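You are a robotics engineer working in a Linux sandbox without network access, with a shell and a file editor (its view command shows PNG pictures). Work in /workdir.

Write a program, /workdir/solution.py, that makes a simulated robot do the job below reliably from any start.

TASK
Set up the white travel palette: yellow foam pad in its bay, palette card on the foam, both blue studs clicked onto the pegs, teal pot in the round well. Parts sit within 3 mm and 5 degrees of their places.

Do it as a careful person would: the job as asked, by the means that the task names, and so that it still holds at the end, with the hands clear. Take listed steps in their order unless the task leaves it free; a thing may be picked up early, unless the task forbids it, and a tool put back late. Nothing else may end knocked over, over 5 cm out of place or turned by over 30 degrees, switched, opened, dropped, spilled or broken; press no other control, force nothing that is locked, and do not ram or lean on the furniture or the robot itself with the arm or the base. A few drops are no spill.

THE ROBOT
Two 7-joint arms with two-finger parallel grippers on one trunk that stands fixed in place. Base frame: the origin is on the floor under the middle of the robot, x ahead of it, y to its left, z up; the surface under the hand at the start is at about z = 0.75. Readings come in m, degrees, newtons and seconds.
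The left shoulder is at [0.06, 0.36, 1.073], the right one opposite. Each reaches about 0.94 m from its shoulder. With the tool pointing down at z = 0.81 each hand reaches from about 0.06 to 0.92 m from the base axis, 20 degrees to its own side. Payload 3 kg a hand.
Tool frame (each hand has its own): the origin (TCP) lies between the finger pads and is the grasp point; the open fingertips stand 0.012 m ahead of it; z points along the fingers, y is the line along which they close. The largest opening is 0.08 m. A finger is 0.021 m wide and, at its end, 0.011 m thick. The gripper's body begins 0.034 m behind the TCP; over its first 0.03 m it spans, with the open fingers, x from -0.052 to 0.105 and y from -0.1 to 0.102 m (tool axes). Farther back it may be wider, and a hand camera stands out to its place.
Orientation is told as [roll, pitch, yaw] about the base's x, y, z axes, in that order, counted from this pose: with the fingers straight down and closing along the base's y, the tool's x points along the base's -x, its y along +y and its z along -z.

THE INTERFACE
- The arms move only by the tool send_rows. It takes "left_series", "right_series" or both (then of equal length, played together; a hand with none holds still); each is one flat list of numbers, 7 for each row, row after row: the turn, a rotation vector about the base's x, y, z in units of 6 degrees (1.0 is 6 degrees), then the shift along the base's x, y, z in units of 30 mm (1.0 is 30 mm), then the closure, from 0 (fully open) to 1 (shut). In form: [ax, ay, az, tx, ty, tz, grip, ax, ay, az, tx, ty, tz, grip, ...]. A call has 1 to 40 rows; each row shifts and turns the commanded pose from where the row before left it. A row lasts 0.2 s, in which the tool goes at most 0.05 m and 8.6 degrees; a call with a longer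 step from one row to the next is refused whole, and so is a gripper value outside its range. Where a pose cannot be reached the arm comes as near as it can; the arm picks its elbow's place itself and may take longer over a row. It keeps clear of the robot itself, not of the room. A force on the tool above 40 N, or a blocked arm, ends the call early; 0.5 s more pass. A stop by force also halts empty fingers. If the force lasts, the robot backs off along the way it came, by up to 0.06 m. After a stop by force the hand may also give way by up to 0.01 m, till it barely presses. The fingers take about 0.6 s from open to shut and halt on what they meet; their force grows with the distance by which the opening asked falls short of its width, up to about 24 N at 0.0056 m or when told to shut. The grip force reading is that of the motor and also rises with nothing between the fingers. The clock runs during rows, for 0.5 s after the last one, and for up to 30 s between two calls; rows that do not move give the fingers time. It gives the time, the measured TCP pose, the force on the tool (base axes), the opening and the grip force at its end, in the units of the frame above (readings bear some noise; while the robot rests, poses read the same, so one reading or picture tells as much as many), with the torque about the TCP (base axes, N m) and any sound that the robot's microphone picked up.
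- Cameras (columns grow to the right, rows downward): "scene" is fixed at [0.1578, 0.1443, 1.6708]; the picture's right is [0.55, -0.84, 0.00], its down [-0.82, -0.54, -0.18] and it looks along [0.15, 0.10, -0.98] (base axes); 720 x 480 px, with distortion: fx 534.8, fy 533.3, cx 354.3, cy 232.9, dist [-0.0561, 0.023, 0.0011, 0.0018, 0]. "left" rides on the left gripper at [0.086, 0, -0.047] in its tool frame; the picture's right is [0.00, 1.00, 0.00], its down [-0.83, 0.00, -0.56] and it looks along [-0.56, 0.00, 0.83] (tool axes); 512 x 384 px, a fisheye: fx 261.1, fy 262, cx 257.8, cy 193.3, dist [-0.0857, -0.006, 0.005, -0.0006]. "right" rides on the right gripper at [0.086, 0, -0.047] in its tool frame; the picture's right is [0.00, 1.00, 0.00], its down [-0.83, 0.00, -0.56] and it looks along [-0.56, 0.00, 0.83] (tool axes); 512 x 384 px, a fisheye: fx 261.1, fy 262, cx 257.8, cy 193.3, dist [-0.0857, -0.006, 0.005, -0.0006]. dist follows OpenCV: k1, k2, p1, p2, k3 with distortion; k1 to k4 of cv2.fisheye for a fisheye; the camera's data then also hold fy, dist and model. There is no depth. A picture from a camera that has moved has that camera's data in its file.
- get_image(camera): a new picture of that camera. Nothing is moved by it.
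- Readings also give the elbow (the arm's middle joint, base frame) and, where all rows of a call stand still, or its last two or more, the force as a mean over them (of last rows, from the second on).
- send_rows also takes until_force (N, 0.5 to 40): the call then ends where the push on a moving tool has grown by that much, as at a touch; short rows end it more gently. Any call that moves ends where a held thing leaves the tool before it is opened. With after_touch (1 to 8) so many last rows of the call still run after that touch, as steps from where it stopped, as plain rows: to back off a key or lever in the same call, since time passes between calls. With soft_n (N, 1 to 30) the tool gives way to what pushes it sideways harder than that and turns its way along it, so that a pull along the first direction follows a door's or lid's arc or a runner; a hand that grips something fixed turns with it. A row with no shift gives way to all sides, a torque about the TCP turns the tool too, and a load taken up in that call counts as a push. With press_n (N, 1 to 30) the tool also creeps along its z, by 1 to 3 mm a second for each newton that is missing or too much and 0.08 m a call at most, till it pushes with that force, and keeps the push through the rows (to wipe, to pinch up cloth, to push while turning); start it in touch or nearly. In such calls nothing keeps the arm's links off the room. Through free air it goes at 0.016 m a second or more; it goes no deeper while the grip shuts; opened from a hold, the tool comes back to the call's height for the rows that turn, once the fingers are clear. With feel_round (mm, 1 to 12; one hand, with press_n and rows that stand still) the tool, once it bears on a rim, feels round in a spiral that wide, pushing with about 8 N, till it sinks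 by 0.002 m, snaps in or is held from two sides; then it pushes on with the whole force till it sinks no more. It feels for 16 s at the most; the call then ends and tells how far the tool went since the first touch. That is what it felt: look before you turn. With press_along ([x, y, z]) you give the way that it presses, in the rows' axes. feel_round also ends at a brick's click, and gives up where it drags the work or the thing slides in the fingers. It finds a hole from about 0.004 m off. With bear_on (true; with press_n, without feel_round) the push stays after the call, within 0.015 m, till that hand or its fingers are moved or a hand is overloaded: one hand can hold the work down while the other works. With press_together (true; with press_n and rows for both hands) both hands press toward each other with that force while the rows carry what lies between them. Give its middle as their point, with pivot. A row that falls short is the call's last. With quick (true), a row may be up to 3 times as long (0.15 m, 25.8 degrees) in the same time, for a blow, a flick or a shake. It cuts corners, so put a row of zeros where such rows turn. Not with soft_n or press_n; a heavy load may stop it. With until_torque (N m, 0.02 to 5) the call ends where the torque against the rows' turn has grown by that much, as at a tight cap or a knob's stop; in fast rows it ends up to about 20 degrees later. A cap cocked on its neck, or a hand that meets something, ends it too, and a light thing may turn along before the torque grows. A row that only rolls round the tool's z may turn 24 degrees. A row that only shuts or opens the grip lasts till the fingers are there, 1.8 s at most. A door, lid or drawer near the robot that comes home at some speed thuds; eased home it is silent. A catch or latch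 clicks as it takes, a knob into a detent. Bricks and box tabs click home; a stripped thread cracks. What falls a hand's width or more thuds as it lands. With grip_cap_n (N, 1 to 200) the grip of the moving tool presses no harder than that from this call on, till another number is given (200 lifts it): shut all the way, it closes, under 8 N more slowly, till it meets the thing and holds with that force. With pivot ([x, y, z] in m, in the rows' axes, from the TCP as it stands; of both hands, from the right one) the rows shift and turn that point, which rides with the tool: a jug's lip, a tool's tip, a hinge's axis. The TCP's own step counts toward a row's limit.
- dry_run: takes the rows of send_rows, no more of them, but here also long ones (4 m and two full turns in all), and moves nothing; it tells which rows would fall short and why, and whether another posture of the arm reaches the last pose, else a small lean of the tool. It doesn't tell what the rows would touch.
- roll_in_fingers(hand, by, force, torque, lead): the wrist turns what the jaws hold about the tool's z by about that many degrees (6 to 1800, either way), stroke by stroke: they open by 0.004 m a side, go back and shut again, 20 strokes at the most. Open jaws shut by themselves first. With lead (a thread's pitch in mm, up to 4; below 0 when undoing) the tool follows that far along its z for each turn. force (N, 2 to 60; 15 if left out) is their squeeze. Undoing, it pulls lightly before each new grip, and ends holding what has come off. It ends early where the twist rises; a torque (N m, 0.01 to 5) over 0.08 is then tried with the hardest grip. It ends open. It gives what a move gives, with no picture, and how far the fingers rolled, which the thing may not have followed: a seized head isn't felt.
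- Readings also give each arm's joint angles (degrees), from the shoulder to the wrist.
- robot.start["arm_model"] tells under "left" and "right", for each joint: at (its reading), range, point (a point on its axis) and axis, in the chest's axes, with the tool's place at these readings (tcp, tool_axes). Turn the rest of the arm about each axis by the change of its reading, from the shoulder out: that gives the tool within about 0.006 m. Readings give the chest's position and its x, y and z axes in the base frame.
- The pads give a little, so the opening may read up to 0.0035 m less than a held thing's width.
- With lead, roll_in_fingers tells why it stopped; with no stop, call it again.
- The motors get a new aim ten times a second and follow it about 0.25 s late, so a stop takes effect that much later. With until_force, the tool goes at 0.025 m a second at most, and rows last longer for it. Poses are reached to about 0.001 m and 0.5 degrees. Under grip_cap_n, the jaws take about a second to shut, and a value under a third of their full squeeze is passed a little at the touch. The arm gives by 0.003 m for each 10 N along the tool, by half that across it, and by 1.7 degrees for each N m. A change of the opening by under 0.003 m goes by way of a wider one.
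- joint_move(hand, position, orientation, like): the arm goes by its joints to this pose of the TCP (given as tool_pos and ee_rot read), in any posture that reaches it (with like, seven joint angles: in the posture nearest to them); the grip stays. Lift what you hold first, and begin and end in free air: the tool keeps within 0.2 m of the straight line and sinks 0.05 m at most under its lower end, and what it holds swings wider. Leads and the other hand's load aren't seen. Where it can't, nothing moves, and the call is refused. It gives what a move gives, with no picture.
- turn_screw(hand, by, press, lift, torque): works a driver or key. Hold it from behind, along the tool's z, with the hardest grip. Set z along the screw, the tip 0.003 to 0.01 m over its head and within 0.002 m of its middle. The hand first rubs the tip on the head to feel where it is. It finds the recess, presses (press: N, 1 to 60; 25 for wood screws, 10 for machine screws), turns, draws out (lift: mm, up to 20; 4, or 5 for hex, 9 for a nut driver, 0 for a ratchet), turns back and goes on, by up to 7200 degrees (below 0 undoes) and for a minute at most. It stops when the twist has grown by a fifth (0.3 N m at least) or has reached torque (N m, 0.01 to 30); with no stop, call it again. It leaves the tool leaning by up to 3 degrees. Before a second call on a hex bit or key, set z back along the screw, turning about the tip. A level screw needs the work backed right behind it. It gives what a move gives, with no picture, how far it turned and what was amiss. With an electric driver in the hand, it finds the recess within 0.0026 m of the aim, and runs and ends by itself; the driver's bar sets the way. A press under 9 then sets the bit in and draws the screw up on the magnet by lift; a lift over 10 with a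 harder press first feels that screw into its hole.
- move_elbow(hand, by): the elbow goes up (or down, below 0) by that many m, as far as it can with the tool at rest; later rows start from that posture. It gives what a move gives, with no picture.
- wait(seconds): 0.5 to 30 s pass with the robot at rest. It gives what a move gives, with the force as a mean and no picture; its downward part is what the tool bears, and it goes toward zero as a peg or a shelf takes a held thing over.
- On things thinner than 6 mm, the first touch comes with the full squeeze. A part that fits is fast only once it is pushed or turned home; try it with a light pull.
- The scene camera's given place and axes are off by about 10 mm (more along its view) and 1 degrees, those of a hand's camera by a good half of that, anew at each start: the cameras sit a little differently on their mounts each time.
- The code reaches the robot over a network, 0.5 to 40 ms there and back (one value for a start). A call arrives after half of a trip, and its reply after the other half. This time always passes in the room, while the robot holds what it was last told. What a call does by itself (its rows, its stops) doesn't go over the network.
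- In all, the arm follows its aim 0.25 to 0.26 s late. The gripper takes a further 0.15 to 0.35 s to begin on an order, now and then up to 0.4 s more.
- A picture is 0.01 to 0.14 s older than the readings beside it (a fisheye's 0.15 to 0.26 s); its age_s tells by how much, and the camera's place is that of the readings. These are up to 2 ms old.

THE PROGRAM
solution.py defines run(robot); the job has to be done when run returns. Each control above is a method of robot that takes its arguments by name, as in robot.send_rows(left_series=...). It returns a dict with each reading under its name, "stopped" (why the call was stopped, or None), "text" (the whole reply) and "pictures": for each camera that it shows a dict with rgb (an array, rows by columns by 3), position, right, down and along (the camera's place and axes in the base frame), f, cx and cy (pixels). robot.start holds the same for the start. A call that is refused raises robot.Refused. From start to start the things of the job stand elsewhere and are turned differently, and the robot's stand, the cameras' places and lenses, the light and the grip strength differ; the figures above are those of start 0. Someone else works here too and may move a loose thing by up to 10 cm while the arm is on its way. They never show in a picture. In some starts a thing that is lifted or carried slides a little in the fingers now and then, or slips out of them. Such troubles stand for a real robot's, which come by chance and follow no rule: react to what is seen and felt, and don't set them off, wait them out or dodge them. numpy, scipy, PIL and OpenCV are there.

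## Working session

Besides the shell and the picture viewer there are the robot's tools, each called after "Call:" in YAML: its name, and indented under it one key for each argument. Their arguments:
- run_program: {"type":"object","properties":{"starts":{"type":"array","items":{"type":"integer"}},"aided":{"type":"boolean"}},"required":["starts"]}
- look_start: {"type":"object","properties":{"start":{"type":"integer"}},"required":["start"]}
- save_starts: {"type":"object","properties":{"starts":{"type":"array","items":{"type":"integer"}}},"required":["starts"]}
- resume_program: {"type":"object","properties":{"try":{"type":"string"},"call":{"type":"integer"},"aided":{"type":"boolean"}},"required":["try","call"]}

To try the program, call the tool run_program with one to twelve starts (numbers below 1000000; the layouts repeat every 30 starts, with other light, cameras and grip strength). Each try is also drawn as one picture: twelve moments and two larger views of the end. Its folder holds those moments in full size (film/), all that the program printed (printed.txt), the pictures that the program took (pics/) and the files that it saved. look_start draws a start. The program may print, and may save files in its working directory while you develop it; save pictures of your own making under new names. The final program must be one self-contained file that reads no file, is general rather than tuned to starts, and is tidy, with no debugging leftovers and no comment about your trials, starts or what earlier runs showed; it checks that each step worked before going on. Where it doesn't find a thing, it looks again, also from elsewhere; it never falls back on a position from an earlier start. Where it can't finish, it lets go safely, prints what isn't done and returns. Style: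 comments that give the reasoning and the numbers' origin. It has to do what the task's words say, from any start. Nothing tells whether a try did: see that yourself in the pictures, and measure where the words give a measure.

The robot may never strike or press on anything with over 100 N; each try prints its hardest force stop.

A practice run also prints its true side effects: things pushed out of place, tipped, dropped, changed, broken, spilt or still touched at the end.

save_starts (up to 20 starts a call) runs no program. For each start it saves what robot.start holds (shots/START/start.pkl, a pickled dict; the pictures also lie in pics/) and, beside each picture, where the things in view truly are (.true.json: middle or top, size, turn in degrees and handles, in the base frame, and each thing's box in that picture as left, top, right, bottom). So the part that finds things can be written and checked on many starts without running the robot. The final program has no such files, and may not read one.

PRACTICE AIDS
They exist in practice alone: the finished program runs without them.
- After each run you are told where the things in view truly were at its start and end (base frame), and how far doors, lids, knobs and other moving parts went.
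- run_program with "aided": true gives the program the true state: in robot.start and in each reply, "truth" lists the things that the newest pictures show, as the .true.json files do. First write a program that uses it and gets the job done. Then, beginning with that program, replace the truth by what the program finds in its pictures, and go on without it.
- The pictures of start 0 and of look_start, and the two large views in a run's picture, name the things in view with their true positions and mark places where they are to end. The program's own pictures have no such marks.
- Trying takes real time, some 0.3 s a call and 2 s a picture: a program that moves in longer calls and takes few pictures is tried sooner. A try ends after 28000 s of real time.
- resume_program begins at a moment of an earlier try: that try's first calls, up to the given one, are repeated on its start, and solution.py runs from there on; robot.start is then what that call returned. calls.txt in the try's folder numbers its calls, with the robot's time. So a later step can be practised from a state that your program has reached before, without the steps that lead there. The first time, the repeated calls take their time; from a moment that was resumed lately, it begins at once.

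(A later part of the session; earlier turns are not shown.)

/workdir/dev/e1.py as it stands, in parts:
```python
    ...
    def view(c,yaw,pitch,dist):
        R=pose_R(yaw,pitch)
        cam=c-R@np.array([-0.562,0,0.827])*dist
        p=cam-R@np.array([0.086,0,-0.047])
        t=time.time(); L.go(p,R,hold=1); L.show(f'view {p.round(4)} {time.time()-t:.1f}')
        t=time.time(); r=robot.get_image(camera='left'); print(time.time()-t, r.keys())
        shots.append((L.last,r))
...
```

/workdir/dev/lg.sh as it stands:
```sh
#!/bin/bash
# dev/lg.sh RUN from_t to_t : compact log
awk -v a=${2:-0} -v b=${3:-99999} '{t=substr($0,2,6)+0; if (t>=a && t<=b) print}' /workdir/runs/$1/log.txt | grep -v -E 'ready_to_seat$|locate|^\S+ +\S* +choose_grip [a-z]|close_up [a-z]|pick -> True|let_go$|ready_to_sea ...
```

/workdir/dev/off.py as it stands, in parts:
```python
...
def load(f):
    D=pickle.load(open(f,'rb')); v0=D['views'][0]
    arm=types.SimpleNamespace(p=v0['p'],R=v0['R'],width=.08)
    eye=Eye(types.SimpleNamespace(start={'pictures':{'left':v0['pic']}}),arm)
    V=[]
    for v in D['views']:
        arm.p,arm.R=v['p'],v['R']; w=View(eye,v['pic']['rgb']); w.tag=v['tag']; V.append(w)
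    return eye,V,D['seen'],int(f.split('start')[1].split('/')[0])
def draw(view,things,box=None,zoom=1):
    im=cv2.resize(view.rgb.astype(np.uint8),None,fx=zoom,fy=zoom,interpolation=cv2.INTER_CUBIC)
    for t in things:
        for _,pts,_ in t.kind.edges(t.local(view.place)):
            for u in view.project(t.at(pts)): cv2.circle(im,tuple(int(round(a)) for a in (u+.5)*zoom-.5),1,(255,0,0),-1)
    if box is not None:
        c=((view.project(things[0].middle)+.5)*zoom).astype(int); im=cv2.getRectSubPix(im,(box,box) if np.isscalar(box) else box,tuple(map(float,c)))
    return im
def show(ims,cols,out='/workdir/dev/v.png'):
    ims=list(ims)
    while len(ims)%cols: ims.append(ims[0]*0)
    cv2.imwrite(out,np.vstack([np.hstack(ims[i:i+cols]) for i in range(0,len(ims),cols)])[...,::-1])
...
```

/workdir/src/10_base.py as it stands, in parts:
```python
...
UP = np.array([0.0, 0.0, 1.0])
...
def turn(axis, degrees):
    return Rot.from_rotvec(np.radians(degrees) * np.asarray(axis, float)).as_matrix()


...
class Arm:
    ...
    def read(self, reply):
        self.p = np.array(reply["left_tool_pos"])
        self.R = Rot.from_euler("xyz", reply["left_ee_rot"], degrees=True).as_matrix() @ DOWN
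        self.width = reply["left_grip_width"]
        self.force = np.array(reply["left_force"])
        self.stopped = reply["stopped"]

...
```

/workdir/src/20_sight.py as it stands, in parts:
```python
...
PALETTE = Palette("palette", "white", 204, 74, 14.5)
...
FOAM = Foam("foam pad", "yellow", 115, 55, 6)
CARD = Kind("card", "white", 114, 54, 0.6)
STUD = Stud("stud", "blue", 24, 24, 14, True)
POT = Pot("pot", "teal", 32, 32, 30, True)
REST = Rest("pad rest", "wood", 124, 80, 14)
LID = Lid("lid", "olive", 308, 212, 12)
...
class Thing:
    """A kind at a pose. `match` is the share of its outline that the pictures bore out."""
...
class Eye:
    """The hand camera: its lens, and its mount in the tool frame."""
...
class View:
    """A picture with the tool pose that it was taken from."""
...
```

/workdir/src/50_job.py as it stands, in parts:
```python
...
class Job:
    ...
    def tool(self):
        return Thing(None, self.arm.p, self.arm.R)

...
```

```bash
cd /workdir && dev/lg.sh 015_start44 200 420; echo; grep -n -E "fit palette" runs/015_start36/log.txt | cut -c1-120
```

```text
[208.8] pictures 27 .. 32
[208.8] survey
[208.8] card[724.7 494.5 757.3] y45.6 p-5.0 r-4.7 m1.00 ERR[-0.3 -0.5 0.6] -0.4
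[208.8] stud[558.7 380.8 750.8] y0.0 m0.96 ERR[0.7 0.8 0.8] 0.0
[208.8] stud[777.9 187.9 750.7] y0.0 m0.92 ERR[-0.1 -0.1 0.7] 0.0
[208.8] pot[780.1 270.2 750. ] y0.0 m0.72 ERR[0.1 -0.8 -0. ] 0.0
[208.8] pad rest[662.4 393.3 749.9] y4.1 m0.93
[208.8] lid[935.7 360.8 749.9] y88.8 m0.66
[208.8] cutting mat[890. 15. 749.9] y-88.1 m0.00 ERR[-5. 5. 0.4] 1.9
[208.8] === checkpoint call 106
[208.8] advance card on the foam
[229.2] pictures 33 .. 35
[229.2] close_up -> card[725. 494.6 757.2] y45.7 p-4.9 r-4.9 m1.00 ERR[0. -0.4 0.5] -0.3
[229.2] choose_grip -> (tool[725. 495.9 767.7] yaw -134 lean 7.0 st 0.603, 66.0)
[236.3] picture 36
[236.3] fit card[724.6 494.4 757.2] y45.5 p-4.9 r-5.0 m0.99 ERR[-0.4 -0.5 0.5] -0.5
[236.3] reach_down card[725. 494.6 757.2] y45.7 p-4.9 r-4.9 m1.00 ERR[0. -0.4 0.5] -0.3 tool[725. 495.9 767.7] yaw -134 lean 7.0 st 0.603 66.0
[239.7] settle True [724.7 495.8 771.6] [-0.3 -0.6 -0.6] [-0.09 0.04 -0.29]
[242.8] settle True [724.9 495.6 766.8] [-0.1 -0.3 -0.9] [-0.02 0.11 0.2 ]
[242.8] reach_down -> True
[244.7] jaws 0 -> 53.2 at [724.9 495.7 767. ] [0. 0.8 -0.6]
[246.0] picture 37
[246.0] fit card[724.7 494.5 775.9] y44.9 p-5.3 r-5.6 m0.89 ERR[0.7 0.5 1.2] -0.1
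[246.0] held [-0.2 -0. 9.4] [-0.59 -0.36 0.43] w 53.2
[246.0] ready_to_seat -> False
[246.0] free_spot -> card[730. 90. 749.9] y90.0 m0.00 ERR[6. -404. -24.8] 45.0
[246.0] set_down card[730. 90. 749.9] y90.0 m0.00 ERR[6. -404. -24.8] 45.0
[246.0] carry tool[730. 90.1 759.3] yaw -90 lean 0.4 st 0.643
[257.3] * touch [730.3 87.9 762.1] [-0.9 -0.9 1.1] w 53.2
[260.9] === checkpoint call 129
[260.9] advance card on the foam
[277.0] pictures 38 .. 40
[277.0] close_up -> card[730.2 87.6 749.9] y89.7 m1.00 ERR[0.2 -0.4 0.2] -0.3
[277.0] choose_grip -> (tool[730.2 87.6 761.9] yaw -90 lean 0.0 st 0.643, 66.0)
[287.1] picture 41
[287.1] fit card[730.4 86.8 749.9] y89.6 m1.00 ERR[0.4 -1.2 0.2] -0.4
[287.1] reach_down card[730.2 87.6 749.9] y89.7 m1.00 ERR[0.2 -0.4 0.2] -0.3 tool[730.2 87.6 761.9] yaw -90 lean 0.0 st 0.643 66.0
[291.4] settle True [730.8 87.2 766. ] [0.6 -0.4 -0.4] [-0.1 -0.1 -0.19]
[293.1] * touch [730.3 87.6 762.1] [0. -1. -0.2] w 66.1
[293.1] reach_down -> True
[294.8] jaws 0 -> 53.4 at [730.3 87.7 762.1] [0.3 0.2 0. ]
[296.1] picture 42
[296.1] fit card[729.7 87.9 769. ] y89.4 p-0.2 r0.4 m0.93 ERR[-0.3 0.9 1.3] -0.6
[296.1] held [0.2 0.1 10.9] [0.36 -0.06 0.08] w 53.4
[296.1] seat card on the foam
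[296.1] carry tool[641.4 200.2 774.8] yaw -95 lean 0.1 st 0.522
[298.7] picture 43
[298.7] fit card[639.7 198. 782.6] y84.6 p-0.1 r0.4 m0.37 ERR[-0.3 0. 0.9] -0.4
[298.7] held [0.1 0.1 10.9] [0.36 -0.06 0.08] w 53.4
[298.7] fit palette[640.5 185.9 749.9] y-94.9 m0.50 ERR[0.5 -0.1 -3.9] 0.1
[298.7] lay_in tool[642.1 208.2 774.8] yaw -95 lean 0.1 st 0.521
[301.6] settle True [642.5 208. 781.3] [0.4 -0.2 -0.3] [-0.06 0.01 -0.17]
[305.3] settle True [642. 207.9 777.9] [-0.1 -0.3 0.3] [-0.06 0.01 -0.07]
[305.3] lay_in -> True
[323.3] pictures 44 .. 46
[323.3] fit palette[640.3 186.1 749.9] y-95.0 m1.00 ERR[0.3 0.1 -3.9] 0.0
[323.3] fit card[642.2 207.7 763.9] y-95.1 m0.65 ERR[0.2 -0.3 0.2] -0.1
[323.3] seated {'card on the fo': [0.6, -0.0, 0.0], 'foam pad in it': [0.5, -0.0, 0.0]}
[323.3] === checkpoint call 163
[323.3] advance stud on the outer peg
[336.6] pictures 47 .. 49
[336.6] close_up -> stud[558.4 380.5 749.9] y0.0 m0.90 ERR[0.4 0.5 -0.1] 0.0
[336.6] choose_grip -> (tool[558.4 380.5 764.4] yaw -45 lean 0.0 st 0.422, 36.0)
[346.4] picture 50
[346.4] fit stud[558.6 380.3 749.9] y0.0 m1.00 ERR[0.6 0.3 -0.1] 0.0
[346.4] reach_down stud[558.4 380.5 749.9] y0.0 m0.90 ERR[0.4 0.5 -0.1] 0.0 tool[558.4 380.5 764.4] yaw -45 lean 0.0 st 0.422 36.0
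[349.0] settle True [558.2 381.1 777.7] [-0.2 0.6 -0.7] [-0.14 0.14 0.1 ]
[352.4] settle True [558.7 380. 765. ] [0.3 -0.5 0.6] [-0.14 0.14 0. ]
[352.4] reach_down -> True
[353.7] jaws 0 -> 22.6 at [558.7 380.1 764.9] [-0.3 -0.2 0.1]
[355.0] picture 51
[355.0] fit stud[558.3 381.1 768. ] y45.1 p-1.0 r0.0 m0.95 ERR[0.4 0.2 0. ] 0.0
[355.0] held [0.2 0.2 14.7] [0.6 -0.6 90. ] w 22.6
[355.0] seat stud on the outer peg
[355.0] carry tool[647.8 272.3 779.6] yaw -50 lean 0.0 st 0.513
[357.6] picture 52
[357.6] fit stud[645.9 270.5 781.4] y40.1 p-1.3 r0.1 m0.66 ERR[0. -0.4 0.4] 0.0
[357.6] held [-0.1 0. 14.7] [1.03 -1.03 90. ] w 22.6
[357.6] fit palette[637.4 186.9 749.9] y-95.0 m0.45 ERR[-2.6 0.9 -3.9] 0.0
[357.6] push_in tool[644.9 273.5 779.6] yaw -50 lean 0.0 st 0.510
[360.4] settle True [644.7 273.5 790.7] [-0.2 0. 0.6] [0.08 0.06 0.09]
[362.2] * touch [644.7 273.4 787.3] [0.6 -0.2 1. ] w 22.6
[362.2] push_in -> False
[363.1] picture 53
[363.1] fit stud[644.9 271.5 780.1] y40.2 p-0.8 r0.1 m0.76 ERR[1. -0.5 0.1] 0.0
[363.1] held [-0.4 0.1 14.9] [0.64 -0.64 90. ] w 22.6
[363.1] fit palette[644.1 189.1 749.9] y-90.3 m0.16 ERR[4.1 3.1 -3.9] 4.7
[363.1] push_in tool[644.7 273.7 779.8] yaw -50 lean 0.0 st 0.510
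[365.0] settle True [644.4 273.8 790.2] [-0.3 0.1 -0.1] [0.08 0.06 0.09]
[366.7] * touch [644.9 273.4 787.3] [0.5 0. 0.8] w 22.6
[366.7] push_in -> False
[367.6] picture 54
[367.6] fit stud[642.6 272. 779.9] y39.6 p-1.8 r0.0 m0.67 ERR[0.8 -0.9 -0.1] 0.0
[367.6] held [-0.7 -0. 15.1] [1.46 -1.46 89.99] w 22.6
[367.6] fit palette[635.8 191.2 749.9] y-95.5 m0.43 ERR[-4.2 5.2 -3.9] -0.5
[367.6] push_in tool[643. 279.1 780. ] yaw -51 lean 0.0 st 0.507
[371.3] settle True [642.8 279. 790.2] [-0.2 -0.1 -0.3] [0.06 -0.08 0.13]
[373.0] * touch [643.6 278.7 787.2] [0.4 0.3 0.3] w 22.6
[373.0] push_in -> False
[374.1] picture 55
[374.1] fit stud[641. 277.8 780.6] y39.7 p-3.4 r0.0 m0.79 ERR[1.3 -1. -0.4] 0.0
[374.1] held [-0.9 -0.1 15.3] [2.78 -2.78 89.97] w 22.6
[374.1] fit palette[637.2 191.3 749.9] y-95.0 m0.38 ERR[-2.8 5.3 -3.9] 0.0
[374.1] push_in tool[644.5 277.4 780.2] yaw -51 lean 0.0 st 0.509
[377.0] settle True [644.6 277.2 790.7] [0.1 -0.2 0. ] [-0.01 -0.14 0.13]
[378.8] * touch [645. 276.6 787.1] [-0.2 0.3 0.7] w 22.6
[378.8] push_in -> False
[379.7] picture 56
[379.7] fit stud[642.5 276.4 780.7] y39.6 p-3.8 r-0.2 m0.71 ERR[1.8 -1.3 -0.3] 0.0
[379.7] held [-1.1 -0.1 15.4] [3.14 -3.14 89.96] w 22.6
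[379.7] fit palette[637.4 191.4 749.9] y-95.0 m0.43 ERR[-2.6 5.4 -3.9] 0.0
[379.7] push_in tool[644.6 279.3 780.3] yaw -51 lean 0.0 st 0.509
[384.6] settle True [645. 279.3 790.9] [0.4 -0. 0.1] [-0.2 0.09 0.13]
[386.4] * touch [644.9 278.3 787.3] [-0.6 0.5 -0.1] w 22.6
[386.4] push_in -> False
[387.3] picture 57
[387.3] fit stud[642.5 279.8 780.4] y39.6 p-4.0 r0.0 m0.85 ERR[0.9 -0.9 -0.6] 0.0
[387.3] held [-1.3 -0. 15.6] [3.32 -3.32 89.96] w 22.6
[387.3] fit palette[637.5 191.8 749.9] y-94.9 m0.41 ERR[-2.5 5.8 -3.9] 0.1
[387.3] push_in tool[642.5 277.9 780.5] yaw -51 lean 0.0 st 0.507
[389.4] settle True [642.7 278. 791.1] [0.2 0.1 0.1] [0.03 0.28 0.13]
[391.3] * touch [643.8 277.4 787.2] [-0.2 0.7 1.2] w 22.6
[391.3] push_in -> False
[392.2] picture 58
[392.2] fit stud[639.8 278.9 780.3] y39.5 p-5.4 r0.0 m0.74 ERR[1.3 -0.7 -0.7] 0.0
[392.2] held [-1.4 -0.3 15.5] [4.14 -4.14 89.93] w 22.6
[392.2] fit palette[642.1 191.2 749.9] y-94.7 m0.41 ERR[2.1 5.2 -3.9] 0.3
[392.2] push_in tool[647. 280.8 780.4] yaw -50 lean 0.0 st 0.511
[398.8] settle True [647.3 280.8 790.7] [0.3 -0. -0.2] [-0.06 0.08 -0.28]
[400.5] * touch [646.9 280.8 787.3] [0.3 0.1 0.4] w 22.6
[400.5] push_in -> False
[401.4] picture 59
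[401.4] fit stud[648.3 279.6 780.2] y40.0 p-3.4 r0.0 m0.90 ERR[1.6 -1.1 -1.8] 0.0
[401.4] held [-1.6 0.1 15.9] [2.63 -2.63 89.97] w 22.6
[401.4] fit palette[637.8 192.5 749.9] y-95.0 m0.45 ERR[-2.2 6.5 -3.9] -0.0
[401.4] push_in tool[645.8 278.3 780.8] yaw -50 lean 0.0 st 0.510
[407.5] settle True [645.7 278. 791.9] [-0.1 -0.3 0.6] [0. -0. 0.01]
[409.5] * touch [645.6 277.9 787.1] [-0.1 0.7 0.6] w 22.6
[409.5] push_in -> False

6:[  22.6]   fit palette[640.3 159.2 750. ] y100.9 p0.0 r0.0 m0.50 ERR[-5.7 64.2 -3.8] 6.9
8:[  43.0]   fit palette[640.5 159.1 750. ] y101.8 p0.0 r0.0 m0.28 ERR[-5.5 64.1 -3.8] 7.8
13:[  63.0]   fit palette[645.5  94.9 750. ] y94.1 p0.0 r0.0 m1.00 ERR[-0.5 -0.1 -3.8] 0.1
15:[  83.5]   fit palette[645.6  94.8 750. ] y94.3 p0.0 r0.0 m0.99 ERR[-0.4 -0.2 -3.8] 0.3
35:[  99.7]   fit palette[645.6  94.8 750.1] y-85.7 p0.0 r0.0 m0.99 ERR[-0.4 -0.2 -3.7] 0.3
66:[ 134.9]     fit palette[646.3  95.2 750.1] y-85.7 p0.0 r0.0 m0.43 ERR[ 0.3  0.2 -3.7] 0.3
77:[ 162.6]     fit palette[645.6  94.5 750.1] y-85.7 p0.0 r0.0 m1.00 ERR[-0.4 -0.5 -3.7] 0.3
109:[ 194.0]     fit palette[646.1  93.7 750.1] y-85.5 p0.0 r0.0 m0.36 ERR[ 0.1 -0.3 -3.7] 0.5
118:[ 222.8]     fit palette[645.3  93.9 750.1] y-85.7 p0.0 r0.0 m1.00 ERR[ 0.3 -0.1 -3.7] 0.3
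155:[ 275.2]     fit palette[645.6  94.4 750.1] y-85.6 p0.0 r0.0 m0.74 ERR[ 0.6  0.4 -3.7] 0.4
164:[ 301.4]     fit palette[645.3  93.9 750.1] y-85.6 p0.0 r0.0 m1.00 ERR[ 0.3 -0.1 -3.7] 0.4
196:[ 337.6]     fit palette[645.9  94.2 750.1] y-85.3 p0.0 r0.0 m0.54 ERR[ 0.9  0.2 -3.7] 0.7
205:[ 360.0]     fit palette[645.   93.9 750.1] y-85.4 p0.0 r0.0 m1.00 ERR[-0.  -0.1 -3.7] -0.4
238:[ 393.6]     fit palette[645.8  90.6 750.1] y-85.5 p0.0 r0.0 m0.74 ERR[ 0.8 -3.4 -3.7] -0.5
246:[ 401.3]     fit palette[644.7  95.6 750.1] y-85.5 p0.0 r0.0 m0.70 ERR[-0.3  1.6 -3.7] -0.5
254:[ 405.5]     fit palette[644.9  92.3 750.1] y-85.4 p0.0 r0.0 m0.72 ERR[-0.1 -1.7 -3.7] -0.4
263:[ 431.1]     fit palette[644.2  94.2 750.1] y-85.7 p0.0 r0.0 m0.95 ERR[ 0.2  0.2 -3.7] 0.3
297:[ 462.0]     fit palette[644.8  93.5 750.1] y-85.7 p0.0 r0.0 m0.79 ERR[ 0.8 -0.5 -3.7] 0.3
306:[ 485.7]     fit palette[644.2  94.2 750.1] y-85.7 p0.0 r0.0 m0.95 ERR[ 0.2  0.2 -3.7] 0.3
```

```bash
cd /workdir && cat dev/off.py dev/sheet.py
```

```text
# offline harness
import sys,glob,pickle,types,time,numpy as np,cv2
np.set_printoptions(suppress=True,linewidth=200,precision=2)
for f in sorted(glob.glob('/workdir/src/*.py')): exec(compile(open(f).read(),f,'exec'))
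FILES=sorted(glob.glob('/workdir/runs/01[01]_start*/data.pkl'))
def load(f):
    D=pickle.load(open(f,'rb')); v0=D['views'][0]
    arm=types.SimpleNamespace(p=v0['p'],R=v0['R'],width=.08)
    eye=Eye(types.SimpleNamespace(start={'pictures':{'left':v0['pic']}}),arm)
    V=[]
    for v in D['views']:
        arm.p,arm.R=v['p'],v['R']; w=View(eye,v['pic']['rgb']); w.tag=v['tag']; V.append(w)
    return eye,V,D['seen'],int(f.split('start')[1].split('/')[0])
def draw(view,things,box=None,zoom=1):
    im=cv2.resize(view.rgb.astype(np.uint8),None,fx=zoom,fy=zoom,interpolation=cv2.INTER_CUBIC)
    for t in things:
        for _,pts,_ in t.kind.edges(t.local(view.place)):
            for u in view.project(t.at(pts)): cv2.circle(im,tuple(int(round(a)) for a in (u+.5)*zoom-.5),1,(255,0,0),-1)
    if box is not None:
        c=((view.project(things[0].middle)+.5)*zoom).astype(int); im=cv2.getRectSubPix(im,(box,box) if np.isscalar(box) else box,tuple(map(float,c)))
    return im
def show(ims,cols,out='/workdir/dev/v.png'):
    ims=list(ims)
    while len(ims)%cols: ims.append(ims[0]*0)
    cv2.imwrite(out,np.vstack([np.hstack(ims[i:i+cols]) for i in range(0,len(ims),cols)])[...,::-1])
def calibrated(f):
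    eye,V,seen,n=load(f); t=seen['travel palette']
    pal=Thing(PALETTE,[t['centre'][0]+.003,t['centre'][1]-.002,.75],turn(UP,t['yaw']+1))
    pal=fit(pal,V[2:6],(20,20,0,0,0,10),(24,24,12,6,3),mount_freedom=(8,8,8,1,1,1))
    pal=fit(pal,V[1:],(20,20,0,0,0,10),(6,3,3),mount_freedom=(8,8,8,1,1,1))
    eye.balance(V[2:6],pal.at(oblong(.26,.13,40)[0]))
    for v in V: v.layers={}
    return eye,V,seen,n,pal
def ortho(v,c,yaw,z,w,h,res):
    u,t=np.meshgrid(np.arange(-w/2,w/2,res),-np.arange(-h/2,h/2,res))
    X=np.stack([u,t,0*u],-1)@turn(UP,yaw).T+[c[0],c[1],z]
    px=v.project(X).astype(np.float32)
    return cv2.remap(v.rgb,px[...,0],px[...,1],cv2.INTER_CUBIC).clip(0,255).astype(np.uint8)

NAMES={'palette':['travel palette'],'foam pad':['yellow foam pad'],'card':['palette card'],'stud':['stud0','stud1'],'pot':['teal water pot'],'pad rest':['pad rest'],'lid':['palette lid'],'cutting mat':['work mat']}
def err(t,seen):
    c=[seen[k] for k in NAMES[t.kind.name] if k in seen]
    if not c: return np.full(3,999.),0,0
    tr=min(c,key=lambda a:np.linalg.norm(np.array(a['centre'])-t.middle))
    return (t.middle-tr['centre'])*1000, 0 if t.kind.is_round else wrap(bearing(t.R[:,0])-tr['yaw']-(90 if t.kind is REST else 0),180), tr['tilt']
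import sys,pickle,numpy as np,cv2
d=pickle.load(open(sys.argv[1],'rb'))['views']; sc=float(sys.argv[2]); cols=int(sys.argv[3])
idx=[int(a) for a in sys.argv[4:]] or range(len(d))
ims=[]
for i in idx:
    im=cv2.resize(d[i]['pic']['rgb'],None,fx=sc,fy=sc,interpolation=cv2.INTER_AREA); cv2.putText(im,f"{i} {d[i].get('tag','')}",(3,12),0,0.4,(255,0,0)); ims.append(im)
while len(ims)%cols: ims.append(ims[0]*0)
cv2.imwrite('/workdir/dev/v.png',np.vstack([np.hstack(ims[i:i+cols]) for i in range(0,len(ims),cols)])[...,::-1])
```

```bash
cd /workdir && cat >> dev/off.py <<'E'

def loadrun(run):
    D=pickle.load(open(f'/workdir/runs/{run}/data.pkl','rb'))['views']; v0=D[0]
    arm=types.SimpleNamespace(p=v0['p'],R=v0['R'],width=.08)
    eye=Eye(types.SimpleNamespace(start={'pictures':{'left':v0['pic']}}),arm)
    eye.mount=Thing(None,*D[-1]['mount']); eye.cast=D[-1]['cast']; V=[]
    for v in D:
        arm.p,arm.R,arm.width=v['p'],v['R'],v['width']; w=View(eye,v['pic']['rgb']); w.tag=v['tag']; w.truth=v['truth']; V.append(w)
    return V
TN={PALETTE:'travel palette',FOAM:'yellow foam pad',CARD:'palette card',STUD:'blue press stud',POT:'teal water pot',REST:'pad rest',LID:'palette lid'}
def true(view,kind,near=None):
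    c=[a for a in view.truth if a['name']==TN[kind]]
    if not c: return None
    a=min(c,key=lambda a:np.linalg.norm(np.array(a['centre'])-(view.tool.p if near is None else near)))
    p=np.array(a['centre'])-UP*kind.height/2
    if kind is PALETTE: p[2]=.75
    return Thing(kind,p,turn(UP,a['yaw']))
E
cat > dev/q1.py <<'E'
exec(open('/workdir/dev/off.py').read())
V=loadrun('015_start39'); ims=[]
for i in (15,16,24,25):
    v=V[i]; t=true(v,FOAM); print(t.p,[a for a in v.truth if 'foam' in a['name']][0])
    im=draw(v,[t],zoom=3); ims.append(im[330:730,400:1160])
show(ims,2)
E
python dev/q1.py
```

```text
[0.7  0.49 0.78] {'name': 'yellow foam pad', 'centre': [0.703, 0.486, 0.785], 'size': [0.115, 0.055, 0.006], 'yaw': 112.0, 'tilt': 1, 'foot_top_z': [0.781, 0.789]}
[0.6  0.23 0.78] {'name': 'yellow foam pad', 'centre': [0.6, 0.231, 0.785], 'size': [0.115, 0.055, 0.006], 'yaw': 98.0, 'tilt': 0, 'foot_top_z': [0.782, 0.788]}
[0.6  0.23 0.78] {'name': 'yellow foam pad', 'centre': [0.599, 0.232, 0.782], 'size': [0.115, 0.055, 0.006], 'yaw': 98.0, 'tilt': 3, 'foot_top_z': [0.776, 0.789]}
[0.6  0.23 0.78] {'name': 'yellow foam pad', 'centre': [0.6, 0.23, 0.783], 'size': [0.115, 0.055, 0.006], 'yaw': 98.0, 'tilt': 2, 'foot_top_z': [0.778, 0.788]}
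```

View /workdir/dev/v.png

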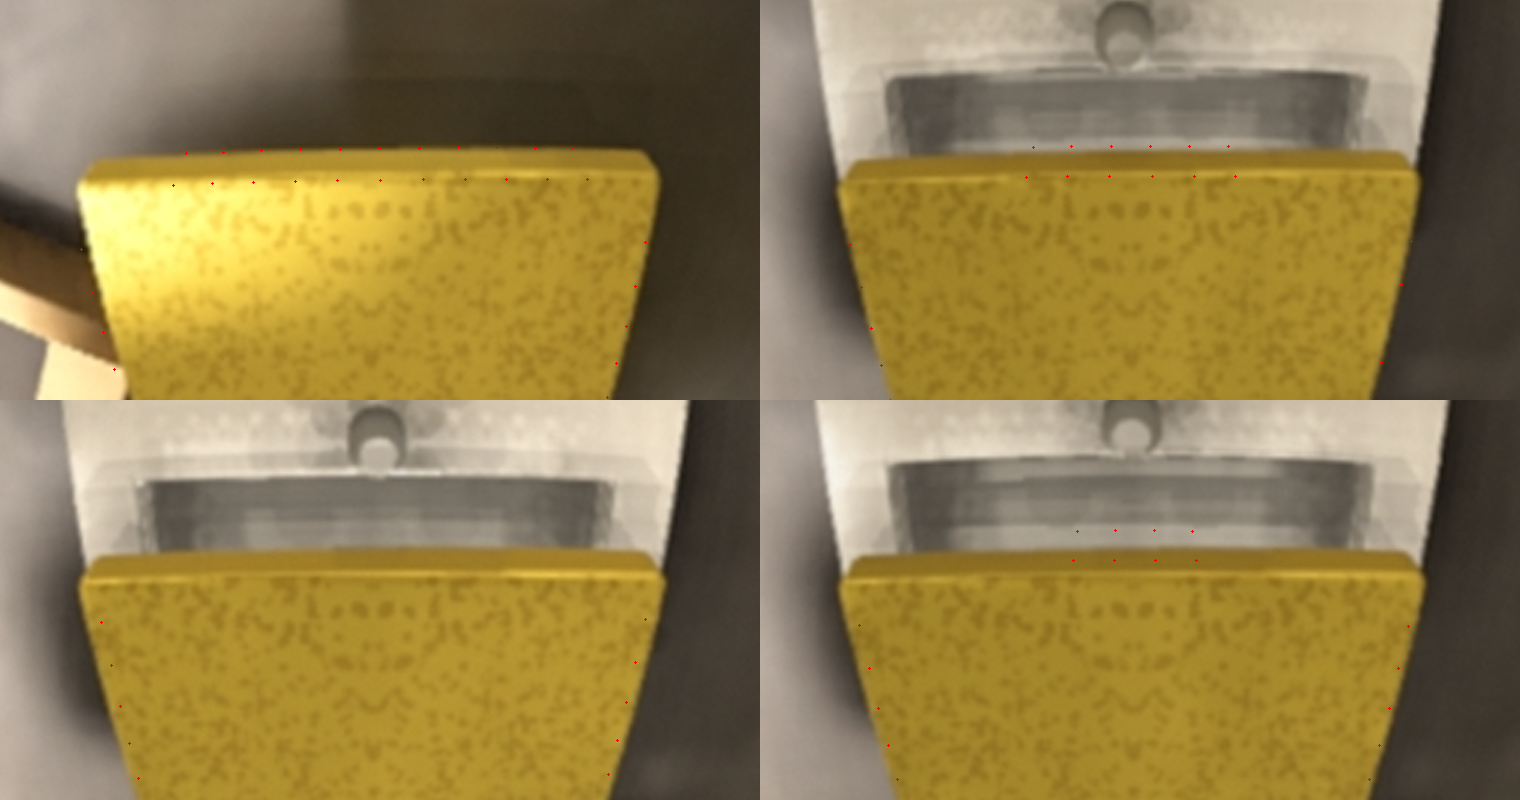

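```bash
cd /workdir && cat > dev/q2.py <<'E'
exec(open('/workdir/dev/off.py').read())
V=loadrun('015_start39'); ims=[]
for i in (26,27,28):
    v=V[i]; t=true(v,FOAM)
    ims.append(draw(v,[t],(510,440),2))
V=loadrun('015_start20')
for i in (45,46,47):
    v=V[i]; t=true(v,CARD)
    ims.append(draw(v,[t],(510,440),2))
show(ims,3)
E
python dev/q2.py
```

```text
(no output)
```

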